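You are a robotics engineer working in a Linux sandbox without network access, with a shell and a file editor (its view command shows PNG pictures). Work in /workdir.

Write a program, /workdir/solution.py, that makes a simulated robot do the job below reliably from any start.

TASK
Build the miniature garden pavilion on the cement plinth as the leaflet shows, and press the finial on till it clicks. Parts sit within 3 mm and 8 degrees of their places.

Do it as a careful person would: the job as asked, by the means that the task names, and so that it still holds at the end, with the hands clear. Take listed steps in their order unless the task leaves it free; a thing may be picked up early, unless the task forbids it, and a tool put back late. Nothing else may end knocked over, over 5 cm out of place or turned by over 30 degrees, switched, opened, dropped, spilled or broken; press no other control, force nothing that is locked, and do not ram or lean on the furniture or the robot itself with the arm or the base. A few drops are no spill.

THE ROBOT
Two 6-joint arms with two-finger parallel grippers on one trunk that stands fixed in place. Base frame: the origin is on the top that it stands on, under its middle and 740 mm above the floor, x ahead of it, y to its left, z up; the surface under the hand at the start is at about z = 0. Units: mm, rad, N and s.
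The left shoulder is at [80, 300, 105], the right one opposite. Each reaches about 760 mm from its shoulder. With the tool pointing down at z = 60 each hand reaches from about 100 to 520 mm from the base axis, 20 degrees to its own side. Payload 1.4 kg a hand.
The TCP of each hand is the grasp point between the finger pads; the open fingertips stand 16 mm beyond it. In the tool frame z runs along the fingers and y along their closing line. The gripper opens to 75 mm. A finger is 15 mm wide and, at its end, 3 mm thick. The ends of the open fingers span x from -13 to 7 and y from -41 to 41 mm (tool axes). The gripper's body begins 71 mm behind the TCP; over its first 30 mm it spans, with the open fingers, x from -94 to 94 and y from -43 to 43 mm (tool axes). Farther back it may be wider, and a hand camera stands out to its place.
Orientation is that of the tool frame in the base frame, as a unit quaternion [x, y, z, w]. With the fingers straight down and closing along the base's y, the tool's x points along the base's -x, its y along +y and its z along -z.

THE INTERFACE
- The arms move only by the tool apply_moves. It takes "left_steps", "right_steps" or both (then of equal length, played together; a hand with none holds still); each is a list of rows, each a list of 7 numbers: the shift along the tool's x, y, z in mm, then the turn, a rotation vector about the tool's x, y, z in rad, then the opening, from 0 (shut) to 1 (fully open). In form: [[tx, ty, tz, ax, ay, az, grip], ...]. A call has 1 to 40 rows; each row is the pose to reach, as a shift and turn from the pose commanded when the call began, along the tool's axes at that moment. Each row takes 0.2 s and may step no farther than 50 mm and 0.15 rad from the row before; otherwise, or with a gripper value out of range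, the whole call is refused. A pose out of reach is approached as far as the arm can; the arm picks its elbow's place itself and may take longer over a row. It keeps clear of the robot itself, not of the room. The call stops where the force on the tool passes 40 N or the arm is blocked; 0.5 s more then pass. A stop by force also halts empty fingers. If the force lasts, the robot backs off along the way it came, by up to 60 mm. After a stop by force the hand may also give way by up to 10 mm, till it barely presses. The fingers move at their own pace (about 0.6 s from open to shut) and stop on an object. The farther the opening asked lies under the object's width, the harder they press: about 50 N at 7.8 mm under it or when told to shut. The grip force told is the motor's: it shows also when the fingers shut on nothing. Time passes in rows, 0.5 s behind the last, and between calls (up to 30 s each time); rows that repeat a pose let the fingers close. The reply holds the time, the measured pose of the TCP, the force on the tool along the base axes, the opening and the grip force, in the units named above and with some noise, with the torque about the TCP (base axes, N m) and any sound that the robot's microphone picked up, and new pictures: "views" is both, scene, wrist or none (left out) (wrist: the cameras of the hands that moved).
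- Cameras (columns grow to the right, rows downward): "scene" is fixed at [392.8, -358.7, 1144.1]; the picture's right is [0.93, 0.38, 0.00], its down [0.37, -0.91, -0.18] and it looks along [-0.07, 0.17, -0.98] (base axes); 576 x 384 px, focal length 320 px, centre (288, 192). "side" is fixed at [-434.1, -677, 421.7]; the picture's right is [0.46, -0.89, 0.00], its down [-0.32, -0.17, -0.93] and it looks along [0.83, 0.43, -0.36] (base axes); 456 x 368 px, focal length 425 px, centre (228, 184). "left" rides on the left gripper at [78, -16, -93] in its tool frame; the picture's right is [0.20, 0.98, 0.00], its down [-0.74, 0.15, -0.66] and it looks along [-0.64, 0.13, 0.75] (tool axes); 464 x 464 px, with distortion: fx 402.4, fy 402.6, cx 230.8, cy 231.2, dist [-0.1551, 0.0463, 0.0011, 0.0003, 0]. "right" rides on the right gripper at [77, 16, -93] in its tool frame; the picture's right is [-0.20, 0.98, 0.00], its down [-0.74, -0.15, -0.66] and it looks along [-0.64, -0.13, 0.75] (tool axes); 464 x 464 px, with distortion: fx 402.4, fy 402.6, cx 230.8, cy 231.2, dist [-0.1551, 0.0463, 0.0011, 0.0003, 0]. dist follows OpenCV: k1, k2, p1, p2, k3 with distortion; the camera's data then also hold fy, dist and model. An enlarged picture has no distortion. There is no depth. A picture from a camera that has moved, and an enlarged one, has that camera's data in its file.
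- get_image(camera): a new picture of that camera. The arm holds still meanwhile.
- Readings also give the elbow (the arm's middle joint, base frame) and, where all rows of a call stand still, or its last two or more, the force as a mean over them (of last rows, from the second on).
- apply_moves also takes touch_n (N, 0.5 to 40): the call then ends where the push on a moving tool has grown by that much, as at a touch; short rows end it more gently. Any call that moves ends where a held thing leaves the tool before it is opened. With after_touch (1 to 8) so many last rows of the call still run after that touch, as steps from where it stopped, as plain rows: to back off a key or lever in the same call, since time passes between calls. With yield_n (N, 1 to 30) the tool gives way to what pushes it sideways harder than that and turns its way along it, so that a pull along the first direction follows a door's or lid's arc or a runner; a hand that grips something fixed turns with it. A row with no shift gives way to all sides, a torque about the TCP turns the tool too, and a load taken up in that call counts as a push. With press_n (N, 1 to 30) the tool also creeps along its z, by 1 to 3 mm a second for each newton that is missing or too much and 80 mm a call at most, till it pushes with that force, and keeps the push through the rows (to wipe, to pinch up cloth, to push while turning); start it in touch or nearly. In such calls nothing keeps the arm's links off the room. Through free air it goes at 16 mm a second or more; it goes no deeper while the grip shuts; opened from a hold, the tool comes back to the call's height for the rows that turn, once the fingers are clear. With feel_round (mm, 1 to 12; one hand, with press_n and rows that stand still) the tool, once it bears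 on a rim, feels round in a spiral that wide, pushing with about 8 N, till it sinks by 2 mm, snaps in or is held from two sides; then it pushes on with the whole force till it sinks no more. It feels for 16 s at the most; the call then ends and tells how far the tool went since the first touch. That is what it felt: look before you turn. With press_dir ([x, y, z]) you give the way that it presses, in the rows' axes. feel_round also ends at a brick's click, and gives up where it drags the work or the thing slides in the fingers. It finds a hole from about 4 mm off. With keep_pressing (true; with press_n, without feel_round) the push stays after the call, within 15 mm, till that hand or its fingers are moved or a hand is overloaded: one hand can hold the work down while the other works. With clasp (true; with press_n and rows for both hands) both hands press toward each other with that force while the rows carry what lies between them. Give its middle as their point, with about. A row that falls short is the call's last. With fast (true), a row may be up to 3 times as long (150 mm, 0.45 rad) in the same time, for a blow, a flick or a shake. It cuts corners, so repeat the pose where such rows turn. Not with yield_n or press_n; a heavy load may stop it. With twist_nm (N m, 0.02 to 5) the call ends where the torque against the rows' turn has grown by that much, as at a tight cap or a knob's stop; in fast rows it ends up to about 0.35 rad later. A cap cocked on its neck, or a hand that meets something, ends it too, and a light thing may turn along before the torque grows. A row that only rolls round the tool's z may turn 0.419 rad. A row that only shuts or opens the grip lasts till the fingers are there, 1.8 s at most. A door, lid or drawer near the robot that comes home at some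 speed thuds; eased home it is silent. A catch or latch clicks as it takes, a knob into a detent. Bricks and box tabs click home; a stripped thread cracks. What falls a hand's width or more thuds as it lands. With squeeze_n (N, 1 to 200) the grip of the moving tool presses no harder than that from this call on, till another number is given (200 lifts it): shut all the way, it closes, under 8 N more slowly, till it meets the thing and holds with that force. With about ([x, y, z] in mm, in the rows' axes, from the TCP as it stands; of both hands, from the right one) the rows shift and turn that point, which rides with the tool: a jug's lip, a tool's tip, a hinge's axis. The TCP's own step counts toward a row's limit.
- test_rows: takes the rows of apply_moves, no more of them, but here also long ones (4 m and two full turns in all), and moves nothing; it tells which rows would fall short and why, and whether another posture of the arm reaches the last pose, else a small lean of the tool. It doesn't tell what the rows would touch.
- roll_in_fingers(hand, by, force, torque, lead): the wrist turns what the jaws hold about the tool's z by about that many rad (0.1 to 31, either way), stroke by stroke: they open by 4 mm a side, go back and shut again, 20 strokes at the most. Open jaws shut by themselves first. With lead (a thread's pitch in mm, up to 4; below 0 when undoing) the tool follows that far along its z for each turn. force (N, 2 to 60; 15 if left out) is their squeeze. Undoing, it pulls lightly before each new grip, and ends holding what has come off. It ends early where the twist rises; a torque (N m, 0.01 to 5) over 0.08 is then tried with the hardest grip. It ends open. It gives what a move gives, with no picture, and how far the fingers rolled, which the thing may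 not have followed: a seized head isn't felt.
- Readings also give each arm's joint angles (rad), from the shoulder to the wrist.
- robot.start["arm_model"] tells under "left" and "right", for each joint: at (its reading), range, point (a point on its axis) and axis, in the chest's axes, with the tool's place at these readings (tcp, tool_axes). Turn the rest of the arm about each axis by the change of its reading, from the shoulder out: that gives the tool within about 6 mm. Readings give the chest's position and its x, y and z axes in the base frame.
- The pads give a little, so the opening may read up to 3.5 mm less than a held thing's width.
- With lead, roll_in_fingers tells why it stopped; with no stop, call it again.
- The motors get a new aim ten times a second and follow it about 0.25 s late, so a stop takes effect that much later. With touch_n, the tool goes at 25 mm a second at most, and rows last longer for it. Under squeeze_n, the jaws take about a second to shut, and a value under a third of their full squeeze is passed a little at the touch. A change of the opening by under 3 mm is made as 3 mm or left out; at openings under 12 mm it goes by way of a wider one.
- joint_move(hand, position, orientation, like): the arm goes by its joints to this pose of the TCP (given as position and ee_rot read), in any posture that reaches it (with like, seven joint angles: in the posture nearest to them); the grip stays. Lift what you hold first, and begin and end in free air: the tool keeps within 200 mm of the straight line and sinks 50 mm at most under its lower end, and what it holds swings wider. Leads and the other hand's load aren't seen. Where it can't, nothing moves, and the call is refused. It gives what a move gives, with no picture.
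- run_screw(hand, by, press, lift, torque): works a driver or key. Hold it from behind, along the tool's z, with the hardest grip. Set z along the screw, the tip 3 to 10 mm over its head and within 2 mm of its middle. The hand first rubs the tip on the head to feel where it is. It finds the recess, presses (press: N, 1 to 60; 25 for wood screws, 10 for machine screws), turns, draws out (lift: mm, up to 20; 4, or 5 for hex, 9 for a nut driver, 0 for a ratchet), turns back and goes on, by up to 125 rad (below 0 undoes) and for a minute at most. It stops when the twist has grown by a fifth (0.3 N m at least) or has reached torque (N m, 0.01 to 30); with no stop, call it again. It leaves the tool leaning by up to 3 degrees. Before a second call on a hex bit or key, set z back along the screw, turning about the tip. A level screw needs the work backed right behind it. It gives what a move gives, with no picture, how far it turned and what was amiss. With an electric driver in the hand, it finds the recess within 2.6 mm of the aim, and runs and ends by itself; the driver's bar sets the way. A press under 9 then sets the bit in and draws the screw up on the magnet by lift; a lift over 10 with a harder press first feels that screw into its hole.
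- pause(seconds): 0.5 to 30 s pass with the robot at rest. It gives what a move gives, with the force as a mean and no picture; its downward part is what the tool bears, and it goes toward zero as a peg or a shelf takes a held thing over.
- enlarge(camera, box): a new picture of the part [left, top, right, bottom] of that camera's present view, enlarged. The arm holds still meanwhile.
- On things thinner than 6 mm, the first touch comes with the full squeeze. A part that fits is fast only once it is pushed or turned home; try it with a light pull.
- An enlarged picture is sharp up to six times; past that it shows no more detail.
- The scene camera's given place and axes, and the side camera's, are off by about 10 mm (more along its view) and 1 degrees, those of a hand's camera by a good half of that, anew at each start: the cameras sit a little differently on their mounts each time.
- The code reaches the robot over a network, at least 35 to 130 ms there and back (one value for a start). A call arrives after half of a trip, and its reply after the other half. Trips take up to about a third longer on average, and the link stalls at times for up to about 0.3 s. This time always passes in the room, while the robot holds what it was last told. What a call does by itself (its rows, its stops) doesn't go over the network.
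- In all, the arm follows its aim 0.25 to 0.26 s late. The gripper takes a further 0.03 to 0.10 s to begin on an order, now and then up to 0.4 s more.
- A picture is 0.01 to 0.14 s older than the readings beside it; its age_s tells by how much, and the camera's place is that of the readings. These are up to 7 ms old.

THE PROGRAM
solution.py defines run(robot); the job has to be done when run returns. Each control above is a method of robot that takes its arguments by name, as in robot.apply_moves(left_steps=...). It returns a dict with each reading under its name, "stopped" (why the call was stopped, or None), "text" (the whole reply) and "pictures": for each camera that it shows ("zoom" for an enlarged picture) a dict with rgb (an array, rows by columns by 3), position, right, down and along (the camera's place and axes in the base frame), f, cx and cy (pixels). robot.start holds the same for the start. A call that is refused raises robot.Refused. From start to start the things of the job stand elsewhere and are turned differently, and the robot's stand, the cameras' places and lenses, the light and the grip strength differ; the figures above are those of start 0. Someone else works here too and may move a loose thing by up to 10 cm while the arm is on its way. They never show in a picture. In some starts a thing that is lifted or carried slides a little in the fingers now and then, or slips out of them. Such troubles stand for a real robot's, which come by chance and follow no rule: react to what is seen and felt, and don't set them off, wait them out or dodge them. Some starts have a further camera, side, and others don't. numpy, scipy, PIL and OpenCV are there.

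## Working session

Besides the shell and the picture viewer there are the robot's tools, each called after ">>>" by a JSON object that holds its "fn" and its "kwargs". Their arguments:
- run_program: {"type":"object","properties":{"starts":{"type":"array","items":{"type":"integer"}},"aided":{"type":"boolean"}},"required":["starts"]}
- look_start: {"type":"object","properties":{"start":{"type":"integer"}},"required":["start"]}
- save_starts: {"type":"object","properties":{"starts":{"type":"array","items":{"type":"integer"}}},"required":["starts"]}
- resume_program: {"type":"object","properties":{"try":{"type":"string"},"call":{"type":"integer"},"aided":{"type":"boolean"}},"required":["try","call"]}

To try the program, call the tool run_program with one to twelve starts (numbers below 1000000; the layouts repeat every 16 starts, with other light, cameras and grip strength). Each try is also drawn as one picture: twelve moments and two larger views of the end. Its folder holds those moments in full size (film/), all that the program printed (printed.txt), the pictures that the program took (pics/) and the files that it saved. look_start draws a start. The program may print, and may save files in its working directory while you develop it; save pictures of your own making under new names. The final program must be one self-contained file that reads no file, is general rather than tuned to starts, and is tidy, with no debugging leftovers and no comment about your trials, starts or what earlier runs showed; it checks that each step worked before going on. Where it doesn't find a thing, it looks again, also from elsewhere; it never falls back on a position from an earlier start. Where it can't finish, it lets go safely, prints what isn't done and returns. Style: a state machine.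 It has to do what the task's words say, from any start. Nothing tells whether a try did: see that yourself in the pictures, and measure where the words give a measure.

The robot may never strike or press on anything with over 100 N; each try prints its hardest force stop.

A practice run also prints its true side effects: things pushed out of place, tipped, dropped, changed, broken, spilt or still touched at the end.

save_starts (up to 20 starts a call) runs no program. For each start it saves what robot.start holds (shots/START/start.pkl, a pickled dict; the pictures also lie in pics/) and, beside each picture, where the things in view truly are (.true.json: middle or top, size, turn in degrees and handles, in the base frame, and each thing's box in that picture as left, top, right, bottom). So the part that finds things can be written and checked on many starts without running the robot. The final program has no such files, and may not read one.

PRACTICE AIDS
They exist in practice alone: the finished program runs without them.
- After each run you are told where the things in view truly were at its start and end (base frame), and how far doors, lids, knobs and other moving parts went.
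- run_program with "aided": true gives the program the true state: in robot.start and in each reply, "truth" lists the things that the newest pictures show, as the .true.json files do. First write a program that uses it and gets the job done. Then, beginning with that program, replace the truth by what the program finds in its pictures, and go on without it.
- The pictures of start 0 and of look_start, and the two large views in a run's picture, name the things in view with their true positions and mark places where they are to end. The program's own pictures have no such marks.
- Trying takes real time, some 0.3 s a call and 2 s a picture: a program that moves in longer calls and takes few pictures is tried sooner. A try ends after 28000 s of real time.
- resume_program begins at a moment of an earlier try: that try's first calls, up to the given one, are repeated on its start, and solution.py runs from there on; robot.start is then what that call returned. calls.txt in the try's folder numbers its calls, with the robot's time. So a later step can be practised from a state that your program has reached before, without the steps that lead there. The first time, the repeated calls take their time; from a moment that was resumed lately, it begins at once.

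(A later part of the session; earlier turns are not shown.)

```bash
cd /workdir && cat src/80_job.py
```

```text
# ----------------------------------------------------------------------------
# The job, as a state machine: each state is a method that returns the next one.
# ----------------------------------------------------------------------------

class Lost(Trouble):
    """A thing is not where it was believed to be."""


class Aim:
    """Where a part's foot is to be set, against the middle of its seat as the pictures show it. Each miss tells
    how the foot drifts on its way down, and makes it less likely that the seat truly lies where the foot has landed."""
    CATCH = 1.0

    def __init__(self, doubt):
        random = np.random.default_rng(0)
        self.seats = random.multivariate_normal(np.zeros(2), doubt, 900) * random.uniform(0.7, 1.6, (900, 1))
        self.odds, self.drifts, self.offset = np.ones(900), [], np.zeros(2)

    def missed(self, landing):
        self.drifts.append(np.clip(landing - self.offset, -1.5, 1.5))
        self.odds[np.linalg.norm(self.seats - self.offset - self.drifts[-1], axis=1) < self.CATCH] *= 0.15
        best = self.seats[((distance_matrix(self.seats, self.seats) < self.CATCH) @ self.odds).argmax()]
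        self.offset = best - np.sum(self.drifts, 0) / (len(self.drifts) + 1)


class Job:
    MOST_TRIES, MOST_PULLS, MOST_MISSES = 20, 9, 4
    HOVER, PLUNGE = 3.0, 5.0
    DIP = np.eye(6)[SHOULDER]

    def __init__(self, robot):
        self.robot, self.world = robot, World(robot)
        self.place = self.errand = self.aim = self.watcher = self.origin = self.stand = None
        self.calibrated, self.shunned, self.tries, self.plinth_set = [], [], 0, False

    def run(self):
        state = self.fold_arms
        while state:
            try:
                state = state()
            except (Trouble, self.robot.Refused) as trouble:
                print(f"{state.__name__}: {trouble}")
                self.tries += 1
                state = self.recover if self.tries < self.MOST_TRIES + 6 else self.report

    # -- moves and looks that the states share --------------------------------

    def find_way(self, arm, goal, escape=4):
        """Takes an arm, with what it holds, through free air to a posture; returns whether there was a way."""
        path = route(arm, self.world.room(arm, now=True), goal, escape) if np.isfinite(goal).all() else None
        if path is not None:
            arm.move(path)
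            arm.anchor()
        return path is not None

    def go(self, arm, goal, escape=4):
        if not self.find_way(arm, goal, escape):
            raise Trouble(f"there is no free way for the {arm.side} arm")

    def tour(self, arm, point, nearest, farthest, count):
        """Takes a hand's camera to one place after another from which it sees a point, and yields at each."""
        for q in viewpoints(arm, self.world.room(arm, now=True), point, nearest, farthest, count):
            if self.find_way(arm, q):
                yield q

    def send_home(self, arm):
        """Folds an arm away; if the other one is in its way, that one goes first."""
        if np.abs(arm.q - arm.HOME).max() > 4 * DEG and not self.find_way(arm, arm.HOME):
            self.find_way(self.world.other(arm), arm.HOME)
            self.go(arm, arm.HOME, 25)

    def make_way_for(self, arm):
        self.watcher = None
        self.send_home(self.world.other(arm))

    def fold_away(self):
        """Sends both arms home, the one that only watched first."""
        for arm in sorted(self.world.arms, key=lambda arm: arm is not self.watcher):
            self.send_home(arm)
        self.watcher = None

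    def rise(self, arm, straight):
        path = rising(arm, arm.tool.T, straight)
        path = path[((path > arm.chain.limits[:, 0] + DEG) & (path < arm.chain.limits[:, 1] - DEG)).all(1)]
        arm.move(path if len(path) else [arm.q - self.DIP * 8 * DEG], 9, 0)

    def look(self, arm, *things, **ball):
        """Takes a picture and checks these things in it, after what they stand in. Returns what it says of the last."""
        world = self.world
        self.view = arm.picture(**ball)
        supports = [support for support in (world.rack, world.plinth) if any(thing.parent is support for thing in things)]
        self.seen = {thing: world.observe(thing, self.view) for thing in dict.fromkeys(supports + list(things))}
        for thing in things:
            if thing.place and thing.kind is not POST and thing.missed >= 4:
                world.let_fall(thing, None)
                raise Lost(f"the {thing.kind.name} has left its place")
        return self.seen[things[-1]]

    def open_places(self):
        filled = [part.place for part in self.world.parts]
        return next((left for step in LEAFLET_STEPS if (left := [place for place in step if place not in filled])), [])

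    # -- finding things ---------------------------------------------------------

    def fold_arms(self):
        for arm in self.world.arms:
            arm.move([arm.q - np.eye(6)[SHOULDER] * 50 * DEG, arm.HOME])
            arm.jump(arm.HOME)
        self.world.overview = View(self.robot.get_image(camera="scene")["pictures"]["scene"], self.world.scene)
        return self.survey

    def survey(self):
        """Looks over the table with the scene camera, with the arms out of its way in one posture after another."""
        world, self.errand = self.world, None
        grid = level_grid(*(world.top() + [[100, 30], [-50, -30]]), 25, 20).reshape(-1, 3)
        unseen = np.ones(len(grid))
        self.fold_away()
        for _ in range(4):
            hidden = np.zeros(len(grid), bool)
            for arm in world.arms:
                hidden |= self.stand_aside(arm, grid, unseen)
            unseen *= np.where(hidden, 1, 0.05)
            world.overview = world.scene_view()
            world.review(world.overview)
            if world.find_missing(world.overview):
                return self.choose
        return self.sweep

    def stand_aside(self, arm, grid, weights):
        """Moves an arm to where it hides least of the weighted grid from the scene camera; returns what it hides."""
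        postures = arm.HOME + np.random.default_rng(0).uniform([-90, -15, -50, -20, 0, 0], [90, 50, 25, 110, 0, 0], (400, 6)) * DEG
        balls = arm.balls(postures)
        fit = (balls[:, 7:, 2] > 250).all(1) & (balls[:, 15:, 2] > 370).all(1) & (balls[..., 1] * -arm.camera_side > 130).all(1)
        fit &= np.isfinite(arm.chain.strain(postures)) & (self.world.room(arm, now=True).cost(arm, postures, FULL_GAP, arm.load()) == 0)
        options = [(Balls(each, 60).hides(grid, self.world.scene.T[:3, 3]), q) for each, q in zip(balls[fit], postures[fit])]
        hidden, q = min(options, key=lambda option: option[0] @ weights, default=(weights < 0, arm.HOME))
        self.go(arm, q)
        return hidden

    def sweep(self):
        """Looks over the table with the hands' cameras for what the scene camera did not show."""
        world = self.world
        for point in level_grid(*(world.top() + [[200, 130], [0, 0]]), 210, 0).reshape(-1, 3):
            arm = min(world.arms, key=lambda arm: length(point - arm.chain.base))
            self.make_way_for(arm)
            for _ in self.tour(arm, point, 380, 450, 1):
                if world.find_missing(arm.picture()):
                    return self.choose
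        print("Not found:", ", ".join(thing.kind.name for thing in world.things if not thing.known))
        self.tries += 3
        return self.choose

    def calibrate(self):
        """Learns how the errand's arm stands off its readings, by looking at large things from several sides."""
        arm, world = self.errand.arm, self.world
        self.make_way_for(arm)
        marks = sorted((thing for thing in world.things[1:5] if thing.known), key=lambda thing: length(thing.middle - arm.chain.base))
        verdicts = {}
        for mark, count, opening in (marks[0], 4, FULL_GAP), (marks[1], 3, 40):
            arm.grip(opening)
            for _ in self.tour(arm, mark.middle, 250, 350, count):
                view = arm.picture()
                world.observe_fingers(arm, view)
                for thing in [mark] + [other for other in marks if other is not mark]:
                    if (seen := world.observe(thing, view)) is not None:
                        verdicts[thing] = seen
        if np.sqrt(np.trace(arm.tool.covariance(marks[0])[:3, :3])) > 4:
            raise Lost(f"the {arm.side} camera does not find the {marks[0].kind.name}")
        self.calibrated.append(arm)
        return self.choose if all(verdicts.values()) else self.survey

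    # -- setting the plinth ---------------------------------------------------------

    def judge_plinth(self):
        """Plans the next pull, as long as the plinth stands where a panel could not be put in."""
        world, here = self.world, self.world.plinth.T @ PLINTH_MIDDLE
        if self.tries < self.MOST_PULLS and panel_costs(world, [here])[0] > (14 if self.origin is None else 10.5):
            if self.origin is None:
                self.origin, self.stand = here, better_stand(world)
            self.errand = plan_pull(world, self.origin, self.stand)
        if self.errand is None:
            self.plinth_set, self.tries = True, 0
            return self.choose
        return self.hook if self.errand.arm in self.calibrated else self.calibrate

    def hook(self):
        """Brings the shut fingers over a socket of the plinth."""
        arm, plinth, pick = self.errand.arm, self.errand.part, self.errand.pick
        self.make_way_for(arm)
        arm.grip(0)
        self.go(arm, rising(arm, plinth.T @ pick, 4)[-1])
        if self.look(arm, plinth) is False:
            raise Lost("the plinth is not where it was")
        arm.move(rising(arm, plinth.T @ pick, 4)[::-1], 8, 3)
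        self.line_up()
        return self.pull

    def pull(self):
        """Dips the fingertips into the socket and draws the plinth along."""
        arm, plinth, way = self.errand.arm, self.errand.part, self.errand.way
        arm.move(arm.solve(shifted(plinth.T @ self.errand.pick, -Z * np.array([[4], [7], [10]]))), 3, 3)
        start, far = arm.tool.T, length(way) + PULL_PLAY
        for along in np.minimum(np.arange(6, far + 24, 6), far):
            if arm.strive(arm.solve(shifted(start, unit(way) * along))):
                break
        arm.relax()
        middle = dragged(plinth.T @ PLINTH_MIDDLE, self.errand.socket, way)[-1]
        self.world.lay(plinth, middle @ inverse(PLINTH_MIDDLE), 3 + length(way) / 5, 2 + length(way) / 10)
        self.rise(arm, 12)
        if not self.look(arm, plinth):
            raise Lost("the plinth is not where it was drawn to")
        return self.choose

    # -- taking a part ----------------------------------------------------------------

    def choose(self):
        """Plans the next errand."""
        world, places = self.world, self.open_places()
        self.errand, self.tries = None, self.tries + 1
        if not places or world.clicked and places[0].kind is not FINIAL or self.tries > self.MOST_TRIES:
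            return self.put_away
        for arm in world.arms:
            if arm.held and arm.held.kind not in [place.kind for place in places]:
                self.errand = plan_set_down(world, arm.held)
                return self.set_down if self.errand else self.put_away
        parts = [part for part in world.parts if part.kind in [place.kind for place in places] and part.known and not part.place]
        if not (parts and world.plinth.known and world.loaded):
            return self.survey
        if places[0].kind is POST and not self.plinth_set:
            return self.judge_plinth
        if self.place not in places:
            self.place, self.shunned = hardest_first(world, places), []
        parts = [part for part in parts if part.kind is self.place.kind]
        parts = [part for part in parts if world.held(part)] or [part for part in parts if part.parent is world.plinth] or parts
        if not parts:
            return self.survey
        if self.place.kind is FINIAL and world.sits(parts[0], self.place):
            self.errand = plan_press(world, self.place, parts[0], self.shunned)
        else:
            self.errand = plan(world, self.place, parts, self.shunned)
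        if self.errand is None and not world.snug:
            world.snug = True
            return self.choose
        if self.errand is None:
            raise Trouble(f"neither hand can bring the {self.place.kind.name} to its place")
        if self.errand.arm.held:
            return self.bring if self.errand.place else self.set_down
        return self.calibrate if self.errand.arm not in self.calibrated else self.examine if self.errand.part.vague else self.pick

    def examine(self):
        """Looks at a fallen part from close by, to tell it from itself turned over or end for end."""
        world, arm, part = self.world, self.errand.arm, self.errand.part
        self.make_way_for(arm)
        arm.grip(FULL_GAP)
        votes, part.vague = np.zeros(4), False
        for _ in self.tour(arm, part.middle, 190, 260, 3):
            if self.look(arm, part):
                sights = world.reversals(part, self.view)
                votes += [sight.evidence for sight in sights]
                world.adopt(part, sights[votes.argmax()])
                votes = votes[np.arange(4) ^ votes.argmax()]
        return self.choose

    def pick(self):
        """Brings the open hand over the part and makes sure that it is still there."""
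        errand, world = self.errand, self.world
        arm, part = errand.arm, errand.part
        self.make_way_for(arm)
        arm.grip(min(errand.grasp.width + world.pick_play, FULL_GAP))
        planned = part.T
        self.go(arm, rising(arm, planned @ errand.pick, world.lift(part))[-1])
        seen = self.look(arm, part)
        if not seen and self.tries < 4 and world.observe(world.plinth, self.view) is False:
            raise Lost("the plinth is not where it was")
        if part.parent is None and (not seen or part.kind in (STEP, FINIAL)):
            rest = min(part.kind.rests, key=lambda rest: abs(lean_of(rest) - lean_of(planned)))
            seen = world.find(part, self.view, [rest], either_way=True)
        if not seen:
            if self.seen.get(part.parent) is not False:
                world.lose(part)
            raise Lost(f"the {part.kind.name} is not where it was")
        found = nearest_equal(part.kind, part.T, planned)
        errand.pick = inverse(part.T) @ found @ errand.pick
        moved = gap(planned @ errand.grasp.T, found @ errand.grasp.T)
        return self.choose if length(moved[:3]) > 12 or length(moved[3:]) > 12 * DEG else self.reach

    def pad_offset(self):
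        """How far the pads stand from where they are to pinch the part."""
        errand = self.errand
        return gap(errand.part.T @ errand.pick @ pose(p=PAD), errand.arm.tool.T @ pose(p=PAD))

    def line_up(self):
        """Looks and corrects till the fingers stand where they are to, or as low as what they meet lets them."""
< truncated lines 296-306 >
...* min(held_up + 0.5, 3))
                arm.forget_lag()
        raise Trouble(f"the fingers do not come to the {part.kind.name}")

    def reach(self):
        """Lowers the open fingers around the part."""
        arm, part, pick = self.errand.arm, self.errand.part, self.errand.pick
        arm.move(rising(arm, part.T @ pick, self.world.lift(part))[:-4:-1], 10)
        if self.look(arm, part) is False:
            raise Lost(f"the {part.kind.name} is not under the fingers")
        arm.move(rising(arm, shifted(part.T @ pick, Z), self.world.lift(part))[-4::-1], 7, 4)
        self.line_up()
        return self.grasp

    def grasp(self):
        """Shuts the fingers, and lifts the part if they have met it."""
        arm, part, grasp = self.errand.arm, self.errand.part, self.errand.grasp
        arm.relax()
        arm.grip(0)
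        if not grasp.width - 3.5 < arm.gap < grasp.width + 2:
            raise Trouble(f"the fingers shut to {arm.gap:.1f} mm on the {part.kind.name}")
        if part.parent is not None:
            part.parent.loosen(on_top(part.parent.T, 1.5, 1, 0.01))
        local = inverse(nudge(grasp.T @ pose(p=PAD), self.pad_offset() * [1, 0, 1, 0, 1, 0]) @ pose(p=-PAD))
        part.reset(arm.tool, local, about_pads(local, spread((1.0, 0.25, 0.8), (0.5, 0.8, 0.5))))
        arm.held, part.fallen, part.astray, part.vague = part, (), False, False
        if grasp in BULB_GRASPS:
            return self.press
        self.rise(arm, self.world.lift(part))
        self.check_hold()
        return self.bring if self.errand.place else self.set_down

    def check_hold(self, *others):
        """Makes sure that the hand still holds its part, and sees how it sits in the fingers and against the others."""
        arm, part = self.errand.arm, self.errand.part
        if arm.gap < self.errand.grasp.width / 2:
            raise Lost(f"the {part.kind.name} is no longer in the fingers")
        self.look(arm, *others, part)

    def let_go(self, straight):
        arm = self.errand.arm
        arm.relax()
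        arm.held.hang_on(None)
        arm.held = None
        arm.grip(min(self.errand.grasp.width + PUT_PLAY, FULL_GAP))
        self.rise(arm, straight)

    def set_down(self):
        """Sets the part on the table top, to be taken anew."""
        arm, part, target = self.errand.arm, self.errand.part, self.errand.put
        self.go(arm, rising(arm, target @ inverse(part.local), CLEAR)[-1])
        self.check_hold()
        path = rising(arm, target @ inverse(part.local), CLEAR)
        arm.move(np.vstack([path[::-1], arm.solve(shifted(target, -2.5 * Z) @ inverse(part.local))]), 6, 4)
        self.let_go(CLEAR)
        self.world.lay(part, part.T, 3, 6)
        self.look(arm, part)
        return self.choose

    # -- putting a part in ----------------------------------------------------------

    def over_rim(self, height):
        """The part's pose at this height over where it first meets its seat."""
        errand = self.errand
        seat = nearest_equal(errand.part.kind, self.world.seat(errand.place), errand.put)
        return shifted(seat, Z * (errand.place.depth + height))

    def height(self):
        return self.errand.part.T[2, 3] - self.over_rim(0)[2, 3]

    def lever(self):
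        """How far the part sinks for each radian of the shoulder."""
        return length((self.errand.part.T[:3, 3] - self.errand.arm.chain.base)[:2]) - 20

    def seat_things(self):
        """The plinth, the parts that make the errand's seat, and its part."""
        world, errand = self.world, self.errand
        return [world.plinth, *(part for part in world.parts if part.place and part.kind is errand.place.on), errand.part]

    def watch(self):
        """Looks at the part and its seat with the other hand's camera; returns what it says of the part."""
        place = self.errand.place
        rim = carry(self.world.seat(place), Z * place.depth / 2)
        return self.watcher and self.look(self.watcher, *self.seat_things(), point=rim, radius=place.kind.shape.radius + 55)

    def look_at_seat(self):
        self.watch()
        self.check_hold(*self.seat_things()[:-1])

    def bring(self):
        """Carries the part to just over its seat."""
        arm, part = self.errand.arm, self.errand.part
        self.make_way_for(arm)
        self.go(arm, rising(arm, self.over_rim(5) @ inverse(part.local), 5)[-1])
        self.look_at_seat()
        if self.seen[self.world.plinth] is False and not any(self.seen[thing] for thing in self.seen if thing is not part):
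            raise Lost("the plinth is not where it was")
        arm.move(rising(arm, self.over_rim(5) @ inverse(part.local), 5)[:-4:-1], 10)
        self.look_at_seat()
        return self.post_watcher

    def post_watcher(self):
        """Brings the other hand's camera to where it sees the part and its seat from the side."""
        world, arm = self.world, self.errand.arm
        idle = world.other(arm)
        for posture in islice(world.side_views(arm, self.seat_things()), 3):
            self.watcher = idle
            if idle.opening < FULL_GAP:
                idle.grip(FULL_GAP)
            self.go(idle, posture)
            if self.look(idle, world.plinth, point=world.plinth.middle, radius=210) and self.watch():
                break
        self.check_hold(*self.seat_things()[:-1])
        ray = unit((self.errand.part.middle - arm.camera.T[:3, 3])[:2])
        self.aim = Aim(0.4 * np.eye(2) + (0.4 if self.watcher else 3) * np.outer(ray, ray))
        return self.pass_tier if self.errand.part.kind is STEP else self.hover

    def pass_tier(self):
        """Takes the step block down in front of the plinth's tier, which rises right beside its recess."""
        arm, part = self.errand.arm, self.errand.part
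        column = np.array([self.over_rim(height) for height in (max(self.height(), 9), 9)])
        arm.move(arm.solve(shifted(column, -7 * self.world.plinth.T[:3, 1]) @ inverse(part.local)), 6)
        return self.hover

    def foot_miss(self, T):
        """How far to the side of its seat the part's foot is at its worst corner, if the part has the pose T."""
        corners = self.errand.part.shape.corners
        foot = corners[corners[:, 2] < 3]
        return np.linalg.norm((carry(T, foot) - carry(self.over_rim(0), foot))[:, :2], axis=1).max()

    def is_guided(self):
        """Whether the part is below the rim of its seat and in line with it."""
        part = self.errand.part
        return self.height() < -2.5 and self.foot_miss(part.T) < 4 and lean_of(inverse(self.over_rim(0)) @ part.T) < 5 * DEG

    def hover(self):
        """Lines the part up so that a dip of the shoulder alone lands it in its seat."""
        arm, part, aside, held_up = self.errand.arm, self.errand.part, np.r_[self.aim.offset, 0], 0
        for attempt in range(10):
            goal = arm.solve(shifted(self.over_rim(0), aside) @ inverse(part.local)) - self.DIP * self.HOVER / self.lever()
            arm.run_up(goal)
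            held_up = held_up + 1 if arm.tool.T[2, 3] > arm.tool_at(goal)[2, 3] + 3 else 0
            self.look_at_seat()
            if held_up == 3:
                return self.withdraw
            landing = arm.tool_at(arm.q + self.DIP * self.height() / self.lever()) @ part.local
            if self.foot_miss(shifted(landing, -aside)) < 0.7 + 0.12 * attempt and not held_up:
                break
        return self.dip

    def dip(self):
        """Lowers the part by the shoulder, and leans on it lightly if it stays on the rim."""
        arm, part = self.errand.arm, self.errand.part
        arm.play(np.linspace(arm.aim, arm.aim + self.DIP * (self.height() + self.PLUNGE) / self.lever(), 7)[1:])
        for _ in range(3):
            if 2.5 > self.height() > -3.5:
                arm.play([arm.aim + arm.lean(part.middle, -2.5 * Z)] * 3)
        self.look_at_seat()
        return self.sink if self.is_guided() else self.withdraw

    def withdraw(self):
        """Lifts the part off its seat for another attempt."""
        arm, part = self.errand.arm, self.errand.part
        if self.world.clicked:
            return self.release
        self.aim.missed((part.T - self.over_rim(0))[:2, 3])
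        arm.relax()
        column = shifted(part.T, Z * np.linspace(0, max(12 - self.height(), 6), 8)[1:, None])
        arm.move(arm.solve(column @ inverse(part.local)), 4)
        arm.anchor()
        arm.forget_lag()
        if len(self.aim.drifts) == self.MOST_MISSES:
            raise Trouble(f"the {part.kind.name} does not go into its place")
        self.look_at_seat()
        return self.pass_tier if part.kind is STEP else self.hover

    def sink(self):
        """Lowers the part, which its seat now guides; down a long groove, it looks on the way.
        It makes for the very middle of the place, so that the play of one seat upon another does not add up."""
        world, arm, part, place = self.world, self.errand.arm, self.errand.part, self.errand.place
        depth = place.depth - self.errand.drop
        for goal in [stop for stop in (18, 45) if stop < depth - 8] + [depth + 2, depth + 6]:
            heights = np.linspace(self.height(), -goal, int(abs(self.height() + goal) / 8) + 3)[1:]
            centring = (world.plinth.T @ place.T - world.seat(place))[:3, 3] * [1, 1, 0]
            arm.move(arm.solve(np.array([shifted(self.over_rim(height), centring) for height in heights]) @ inverse(part.local)), 3, 3)
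            self.look_at_seat()
            if self.height() < 2 - depth or not self.is_guided():
                break
        if self.height() > -0.6 * depth or not self.is_guided():
            return self.withdraw
        return self.press if part.kind is FINIAL and 0 <= self.errand.grasp.tilt <= 70 else self.release

    def press(self):
        """Presses the finial down ever harder, without letting it stray, till it clicks."""
        arm, point = self.errand.arm, self.errand.part.middle
        arm.relax()
        start, aim = arm.q, arm.aim
        J = arm.chain.jacobian(start + arm.joints.offsets, point)
        for force in np.arange(2, 50, 2):
            if self.world.clicked or length(arm.reply[arm.side + "_contact_force"]) > 32:
                break
            if arm.play(np.linspace(arm.aim, aim + arm.lean(point, -force * Z), 4)[1:]):
                break
            aim = aim - 0.6 * np.linalg.solve(J, J @ (arm.q - start) * [1, 1, 0, 1, 1, 1])
        return self.release

    def release(self):
        world, part, place = self.world, self.errand.part, self.errand.place
        seat = self.over_rim(-place.depth)
        self.let_go(place.depth + 5 - self.errand.drop)
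        part.reset(world.plinth, inverse(world.plinth.T) @ seat, spread((0.7, 0.7, 1), 1.2))
        part.sunk = place.depth
        world.plinth.loosen(on_top(world.plinth.T, 0.7, 0.4, 0.01))
        return self.check

    def check(self):
        """Sees whether the part that was just let go sits in its place."""
        world, arm, part, place = self.world, self.errand.arm, self.errand.part, self.errand.place
        seen, tour = bool(self.watch()), self.tour(arm, part.middle, 220, 320, 3)
        seen |= bool(self.look(arm, *self.seat_things()))
        while not (seen and world.sits(part, place)) and next(tour, None) is not None:
            seen |= bool(self.look(arm, *self.seat_things()))
        if not (seen or world.clicked):
            print(f"The {part.kind.name} is not to be seen in its place.")
            world.let_fall(part, place)
            return self.trace
        if world.clicked or world.sits(part, place) and part.kind is not FINIAL:
            if part.kind is POST:
                part.reset(world.plinth, place.T, spread((0.35, 0.35, 0.2), (0.2, 0.2, 1.5)))
            part.reset(world.plinth, nearest_equal(part.kind, part.local, place.T), part.covariance(world.plinth))
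            part.place, part.astray, world.snug, self.tries = place, False, False, 0
            print(f"The {part.kind.name} is in its place.")
        else:
            self.shunned.append((arm, self.errand.grasp))
        return self.choose

    # -- when things go wrong, and the end -------------------------------------------

    def recover(self):
        """Lifts the hand clear, with its part if it still holds it, so that the work can be planned anew."""
        world, errand, dropped = self.world, self.errand, False
        if errand:
            arm, part = errand.arm, errand.part
            if arm.held and (world.clicked or errand.grasp in BULB_GRASPS):
                return self.release
            arm.relax()
            if arm.held:
                arm.grip(0)
                dropped = arm.gap < errand.grasp.width / 2
            elif errand.grasp and arm.gap < errand.grasp.width + PUT_PLAY:
                arm.grip(min(errand.grasp.width + PUT_PLAY, FULL_GAP))
            if dropped:
                arm.held = None
                world.let_fall(part, errand.place)
            elif errand.grasp:
                self.shunned.append((arm, errand.grasp))
            if arm.held:
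                part.loosen(about_pads(part.local, spread((3, 0.3, 3), (1, 4, 1))))
            column = arm.solve(shifted(arm.tool.T, Z * np.arange(0, 130, 5)[:, None]))
            column = column[np.isfinite(column).all(1)]
            self.rise(arm, 5 * (world.room(arm).measure(arm, column, arm.opening, arm.load())[0] == 0).sum() + 1)
            arm.anchor()
        return self.put_away if self.tries >= self.MOST_TRIES else self.trace if dropped else self.survey

    def trace(self):
        """Looks from several sides for a part that has left the fingers, around where it fell."""
        world, arm, part, place = self.world, self.errand.arm, self.errand.part, self.errand.place
        self.make_way_for(arm)
        arm.grip(FULL_GAP)
        for _ in self.tour(arm, part.middle, 260, 360, 4):
            self.look(arm, world.plinth, world.rack)
            if not part.known or world.observe(part, self.view) is False:
                world.find(part, self.view, part.kind.rests)
        return self.survey if not part.known else self.check if place and world.sits(part, place) else self.choose

    def put_away(self):
        """Sets down what a hand still holds, and folds the arms away."""
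        world = self.world
        for arm in world.arms:
            if arm.held:
                self.errand = plan_set_down(world, arm.held)
                if self.errand:
                    return self.set_down
        self.fold_away()
        return self.report

    def report(self):
        filled = [part.place for part in self.world.parts]
        missing = [place.kind.name for step in LEAFLET_STEPS for place in step if place not in filled]
        print("Not put in place: " + ", ".join(missing) if missing else "The pavilion is built, and the finial has clicked on.")


def run(robot):
    Job(robot).run()
```

```bash
cd /workdir && sed -n 290,310p src/80_job.py && cat src/45_arm.py
```

```text
        """How far the pads stand from where they are to pinch the part."""
        errand = self.errand
        return gap(errand.part.T @ errand.pick @ pose(p=PAD), errand.arm.tool.T @ pose(p=PAD))

    def line_up(self):
        """Looks and corrects till the fingers stand where they are to, or as low as what they meet lets them."""
        errand, arm, part = self.errand, self.errand.arm, self.errand.part
        for attempt in range(8):
            if self.look(arm, part) is False:
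                raise Lost(f"the {part.kind.name} is not at the fingers")
            if (np.abs(self.pad_offset()) < np.r_[1.2, 1.4, 1.2, np.ones(3) * DEG] * (1 + attempt / 6)).all():
                return
            goal = part.T @ errand.pick
            arm.run_up(arm.solve(goal))
            held_up = arm.tool.T[2, 3] - goal[2, 3]
            if attempt == 2 and held_up > 1.5:
                errand.pick = inverse(part.T) @ shifted(goal, Z * min(held_up + 0.5, 3))
                arm.forget_lag()
        raise Trouble(f"the fingers do not come to the {part.kind.name}")

    def reach(self):


# ----------------------------------------------------------------------------
# Driving an arm whose joints are soft, stick, and stand off their readings.
# ----------------------------------------------------------------------------

class Trouble(Exception):
    """A step did not go as it should."""


class Joints(Frame):
    """The tool's pose as the joints give it. What is learnt is how far each joint stands from its reading:
    by a fixed angle, by its give under load, and by its backlash."""
    USUAL = np.array([[0, 0, 0, 0, 0, 0], [0, 0.04, 0.04, 0.4, 0.4, 0.4], [-0.12, -0.06, -0.06, -0.06, -0.06, -0.06]]) * DEG
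    DOUBT = np.array([[1, 1.5, 1.5, 2, 2, 2], [0, 0.05, 0.05, 0.25, 0.25, 0.25], [0.12, 0.08, 0.08, 0.1, 0.1, 0.1]]) * DEG

    def __init__(self, belief, parent, chain):
        super().__init__(belief, parent, np.eye(4), np.diag(self.DOUBT.ravel() ** 2))
        self.chain, self.terms = chain, self.USUAL
        self.read(*np.zeros((3, 6)))

    def read(self, q, drive, push):
        """drive: which way each motor pulls, from -1 to 1; push: its torque beyond weight and friction, in N m."""
        self.q, self.push, self.causes = q, push, np.array([np.ones(6), self.chain.weight(q) - push, drive])
        self.change(np.zeros(self.terms.size))

    def change(self, by):
        self.terms = self.terms + by.reshape(self.terms.shape)
        self.offsets = (self.terms * self.causes).sum(0)
        self.local = self.chain.forward(self.q + self.offsets)

    def own_rates(self):
        J = adjoint(pose(self.local[:3, :3].T)) @ self.chain.jacobian(self.q + self.offsets)
        return np.hstack([J * cause for cause in self.causes])


class Arm:
    HOME = np.array([0, -56, 140, -52, 90, 0]) * DEG
    FRICTION = np.array([0.35, 0.85, 1.2, 0.8, 0.7, 0.5]) * DEG
    STIFFNESS = np.array([100, 85, 85, 15, 15, 15]) * 1000.0
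    FOLD = np.array([0, 0, 1, 1, 0, 0]) * DEG
    SLACK = spread(0.5, 0.12)

    def __init__(self, robot, belief, side, sounds):
        self.robot, self.side, self.camera_side = robot, side, 1 if side == "right" else -1
        self.chain = Chain(robot.start, side)
        about_base = adjoint(pose(p=self.chain.base))
        self.stand = Frame(belief, None, np.eye(4), about_base @ spread((1, 1, 2), (0.9, 0.9, 0.3)) @ about_base.T)
        self.joints = Joints(belief, self.stand, self.chain)
        self.hand = Frame(belief, self.joints, np.eye(4), spread(2, 0.5))
        self.tool = Frame(belief, self.hand, np.eye(4), self.SLACK)
        self.aim, self.opening, self.held = np.array(robot.start[side + "_joint angles"])[JOINTS], FULL_GAP, None
        self.skew, self.sounds, self.adrift = np.zeros(3), sounds, False
        self.note(robot.start)
        self.forget_lag()
        self.told_mount = inverse(self.chain.forward(self.q)) @ told_pose(robot.start["pictures"][side])
        self.camera = Camera(belief, self.tool, self.told_mount, spread((2.5, 3.5, 7), 0.3), robot.start["pictures"][side])

    @property
    def q(self):
        return self.joints.q

    def read(self, T):
        """Takes a new reading of the tool's pose; what was known of its slack fades as the joints move.
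        Toward full stretch the pose tells little about the joints, and their own readings stand in."""
        q = self.chain.solve(T)
        q = q if (np.abs(q - self.angles) < 5 * DEG).all() else self.angles
        lag = self.aim - q
        push = np.sign(lag) * np.maximum(np.abs(lag) - 1.4 * self.FRICTION, 0) * self.STIFFNESS / 1000
        moved = np.abs(q - self.q).max() / DEG + 10 * np.abs(push - self.joints.push).max()
        self.tool.fade(np.exp(-moved / 50 - 0.15 * min(moved, 1)), self.SLACK)
        self.joints.read(q, np.clip(lag / self.FRICTION, -1, 1), push)

    def listen(self, reply):
        self.sounds += re.findall("snap|click|pop", str(reply.get("heard")))

    def note(self, reply):
        self.reply, self.gap = reply, reply[self.side + "_finger_gap"]
        self.angles = np.array(reply[self.side + "_joint angles"])[JOINTS]
        self.listen(reply)
        by_joints = self.chain.forward(self.angles)[:3, :3]
        told = Rotation.from_quat(reply[self.side + "_ee_rot"]).as_matrix()
        self.read(pose(nearest_rotation(by_joints + told), reply[self.side + "_position"] + self.skew))

    def solve(self, T):
        """The joint readings at which the tool truly has the pose T."""
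        return self.chain.solve(inverse(self.stand.T) @ T @ inverse(self.hand.local @ self.tool.local)) - self.joints.offsets

    def tool_at(self, q):
        return self.stand.T @ self.chain.forward(q + self.joints.offsets) @ (self.hand.local @ self.tool.local)

    def bones(self, q):
        return carry(self.stand.T, self.chain.bones(q + self.joints.offsets))

    def balls(self, q):
        """Points that fill the arm and its hand, to within 45 mm."""
        hand = np.array([(x, y, z) for x, z in ((0, -10), (-60, -65), (0, -75)) for y in (-40, 40)] + [(75, 0, -100)])
        return np.concatenate([self.bones(q), carry(self.tool_at(q), hand)], -2)

    def load(self):
        """Points on what the hand holds, in its tool's frame."""
        return self.held and carry(self.held.local, np.vstack([self.held.shape.corners[::3], self.held.shape.skin[::4]]))

    def covers(self):
        """(shape, pose) of the hand and the arm, as they hide things from the other hand's camera."""
        return [(gripper_shape(round(self.gap)), self.tool.T), (Balls(np.vstack([self.bones(self.q), self.camera.T[:3, 3]]), 40), np.eye(4))]

    def picture(self, point=None, radius=np.inf):
        """A view from the hand's camera, of a ball or of all that it sees; enlarging takes the distortion out.
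        The camera's place tells the tool's pose best, and skew keeps the other readings in line with it."""
        seen = Z if point is None else carry(inverse(self.camera.T), point)
        reply = self.robot.enlarge(camera=self.side, box=box_around(self.robot.start["pictures"][self.side], seen, radius))
        self.listen(reply)
        picture = reply["pictures"]["zoom"]
        T = told_pose(picture) @ inverse(self.told_mount)
        self.skew = self.skew + 0.7 * np.clip((T - self.chain.forward(self.q))[:3, 3], -3, 3)
        self.read(T)
        return View(picture, self.camera)

    def within_reach(self, postures):
        if not np.isfinite(postures).all():
            raise Trouble(f"the {self.side} arm can't reach that far")
        return postures

    def rows(self, aims):
        """Joint aims as the robot takes them: as steps from the present aim."""
        origin = self.chain.forward(self.aim)
        return {self.side + "_steps": [[*gap(origin, T).tolist(), self.opening / FULL_GAP] for T in self.chain.forward(aims)]}

    def leeway(self, q):
        """Asks the robot by how many degrees, up to 5, elbow and wrist could fold beyond a posture."""
        aims = np.vstack([np.linspace(self.aim, q, 11)[1:], q + np.arange(1, 6)[:, None] * self.FOLD])
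        short = re.search(r"short: row ([\d, ]+)", self.robot.test_rows(**self.rows(aims))["text"])
        barred = [int(row) - 10 for row in re.findall(r"\d+", short[1])] if short else []
        return min([max(degrees - 1, 0) for degrees in barred if degrees >= 0], default=5)

    def play(self, aims):
        """Sends joint aims, one a row; returns why the robot stopped or fell short, or None.
        A stop sets the robot's aim to where the arm is; after falling short it pushes on as before."""
        aims = self.within_reach(np.vstack([self.aim, aims]))
        tools, rows = self.chain.forward(aims), []
        for k in range(1, len(aims)):
            step = gap(tools[k - 1], tools[k])
            rows += list(np.linspace(aims[k - 1], aims[k], int(max(length(step[:3]) / 45, length(step[3:]) / 0.135)) + 2)[1:])
        for first in range(0, len(rows), 40):
            batch = np.array(rows[first:first + 40])
            reply = self.robot.apply_moves(**self.rows(batch))
            short = next((reply[key] for key in reply if key.startswith(self.side + " hand out of reach")), None)
            stopped, self.adrift = reply["stopped"] or short, self.adrift or bool(short)
            lag = 0 if reply["stopped"] else np.abs(self.aim - self.q) if short else np.inf
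            angles = np.array(reply[self.side + "_joint angles"])[JOINTS]
            self.aim = np.clip(batch[-1], angles - lag, angles + lag)
            self.note(reply)
            if stopped:
                return stopped

    def play_through(self, aims):
        stopped = self.play(aims)
        if stopped:
            raise Trouble(f"the {self.side} arm was stopped: {stopped}")

    def lead(self, path, pace):
        """Aims for a joint path at pace mm a row, each ahead of its joint by as much as that is known to lag;
        and which way each joint moves last, or 0 if that is hardly at all."""
        path = self.within_reach(np.vstack([self.q, path]))
        steps = np.maximum(np.linalg.norm(np.diff(self.chain.forward(path)[:, :3, 3], axis=0), axis=1),
                           np.abs(np.diff(path, axis=0)).max(1) * 400)
        marks = np.r_[0, np.cumsum(steps + 1e-6)]
        at = np.linspace(0, marks[-1], int(marks[-1] / pace) + 2)
        path = np.stack([np.interp(at, marks, joint) for joint in path.T], 1)
        aims, ways, run = [], np.zeros(6), np.zeros(6)
        for before, q in zip(path, path[1:]):
            now = np.where(np.abs(q - before) > 0.04 * DEG, np.sign(q - before), ways)
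            ways, run = now, np.where(now == ways, run, 0) + np.abs(q - before)
            aims.append(q + (self.lag[1] * (1 + ways) + self.lag[-1] * (1 - ways)) / 2)
        return aims, ways * (run > 0.6 * DEG)

    def move(self, path, pace=40.0, rest=2):
        """Follows a joint path; if it rests for some rows at the end, it learns how far the joints lag."""
        aims, ways = self.lead(path, pace)
        self.play_through(aims + aims[-1:] * rest)
        for way, lag in self.lag.items() if rest else ():
            lag += 0.4 * (ways == way) * np.clip(self.aim - self.q - lag, -0.8 * DEG, 0.8 * DEG)

    def run_up(self, goal):
        """Comes to a posture with all joints from the same side each time, so that their lag repeats and is learnt."""
        J = self.chain.jacobian(goal)[:3]
        backs = np.array([(a, -1.3, b, c, d, 1) for a in (-0.7, 0.7) for b in (-1, 1) for c in (-1, 1) for d in (-1, 1)]) * DEG
        shifts = backs @ J.T
        back = backs[(np.linalg.norm(shifts[:, :2], axis=1) + 3 * np.maximum(7 - shifts[:, 2], 0)).argmin()]
        aims, aim = self.lead([goal + back], 6)[0], goal + np.where(back < 0, self.lag[1], self.lag[-1])
        self.play_through(aims + aims[-1:] * 3 + [aim + back * part for part in (0.75, 0.5, 0.25, 0, 0, 0, 0, 0)])
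        for lag in self.lag.values():
            lag += 0.4 * np.clip(goal - self.q, -0.8 * DEG, 0.8 * DEG)

    def jump(self, q):
        """Goes to a posture by the robot's own means, which also sets its aim for certain."""
        T = self.chain.forward(q)
        self.note(self.robot.joint_move(hand=self.side, position=T[:3, 3].tolist(), like=np.insert(q, 2, 0).tolist(),
                                        orientation=Rotation.from_matrix(T[:3, :3]).as_quat().tolist()))
        self.aim, self.adrift = q, False

    def anchor(self):
        """In free air: sets the robot's aim anew if it may have come apart from the one that is kept here."""
        if self.adrift or (np.abs(self.aim - self.angles) > self.FRICTION + 2.2 * DEG).any():
            self.jump(self.angles)
            self.forget_lag()

    def forget_lag(self):
        self.lag = {1: self.FRICTION.copy(), -1: -self.FRICTION}

    def lean(self, point, force):
        """How far the aim has to lie beyond the joints for the tool to put this force on a point."""
        return force @ self.chain.jacobian(self.q + self.joints.offsets, point)[:3] / self.STIFFNESS

    def strive(self, goal):
        """One step toward a posture against a load: the aim moves on by most of what is missing."""
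        return self.play(self.aim + 0.8 * (goal - self.q) * np.array([[1 / 3], [2 / 3], [1], [1]]))

    def relax(self):
        """Eases the aim back to where the arm is, so that it neither pushes nor moves when the fingers open."""
        for _ in range(8):
            beyond = (np.abs(self.aim - self.q) - self.FRICTION).max() / DEG
            if beyond < 1.5 or self.play(np.linspace(self.aim, (self.aim + self.q) / 2, int(beyond) + 2)[1:]):
                break
        self.play(np.linspace(self.aim, self.q + (self.lag[1] + self.lag[-1]) / 2, 3)[1:])

    def grip(self, opening):
        self.opening = opening
        self.play([self.aim] * 3)
```

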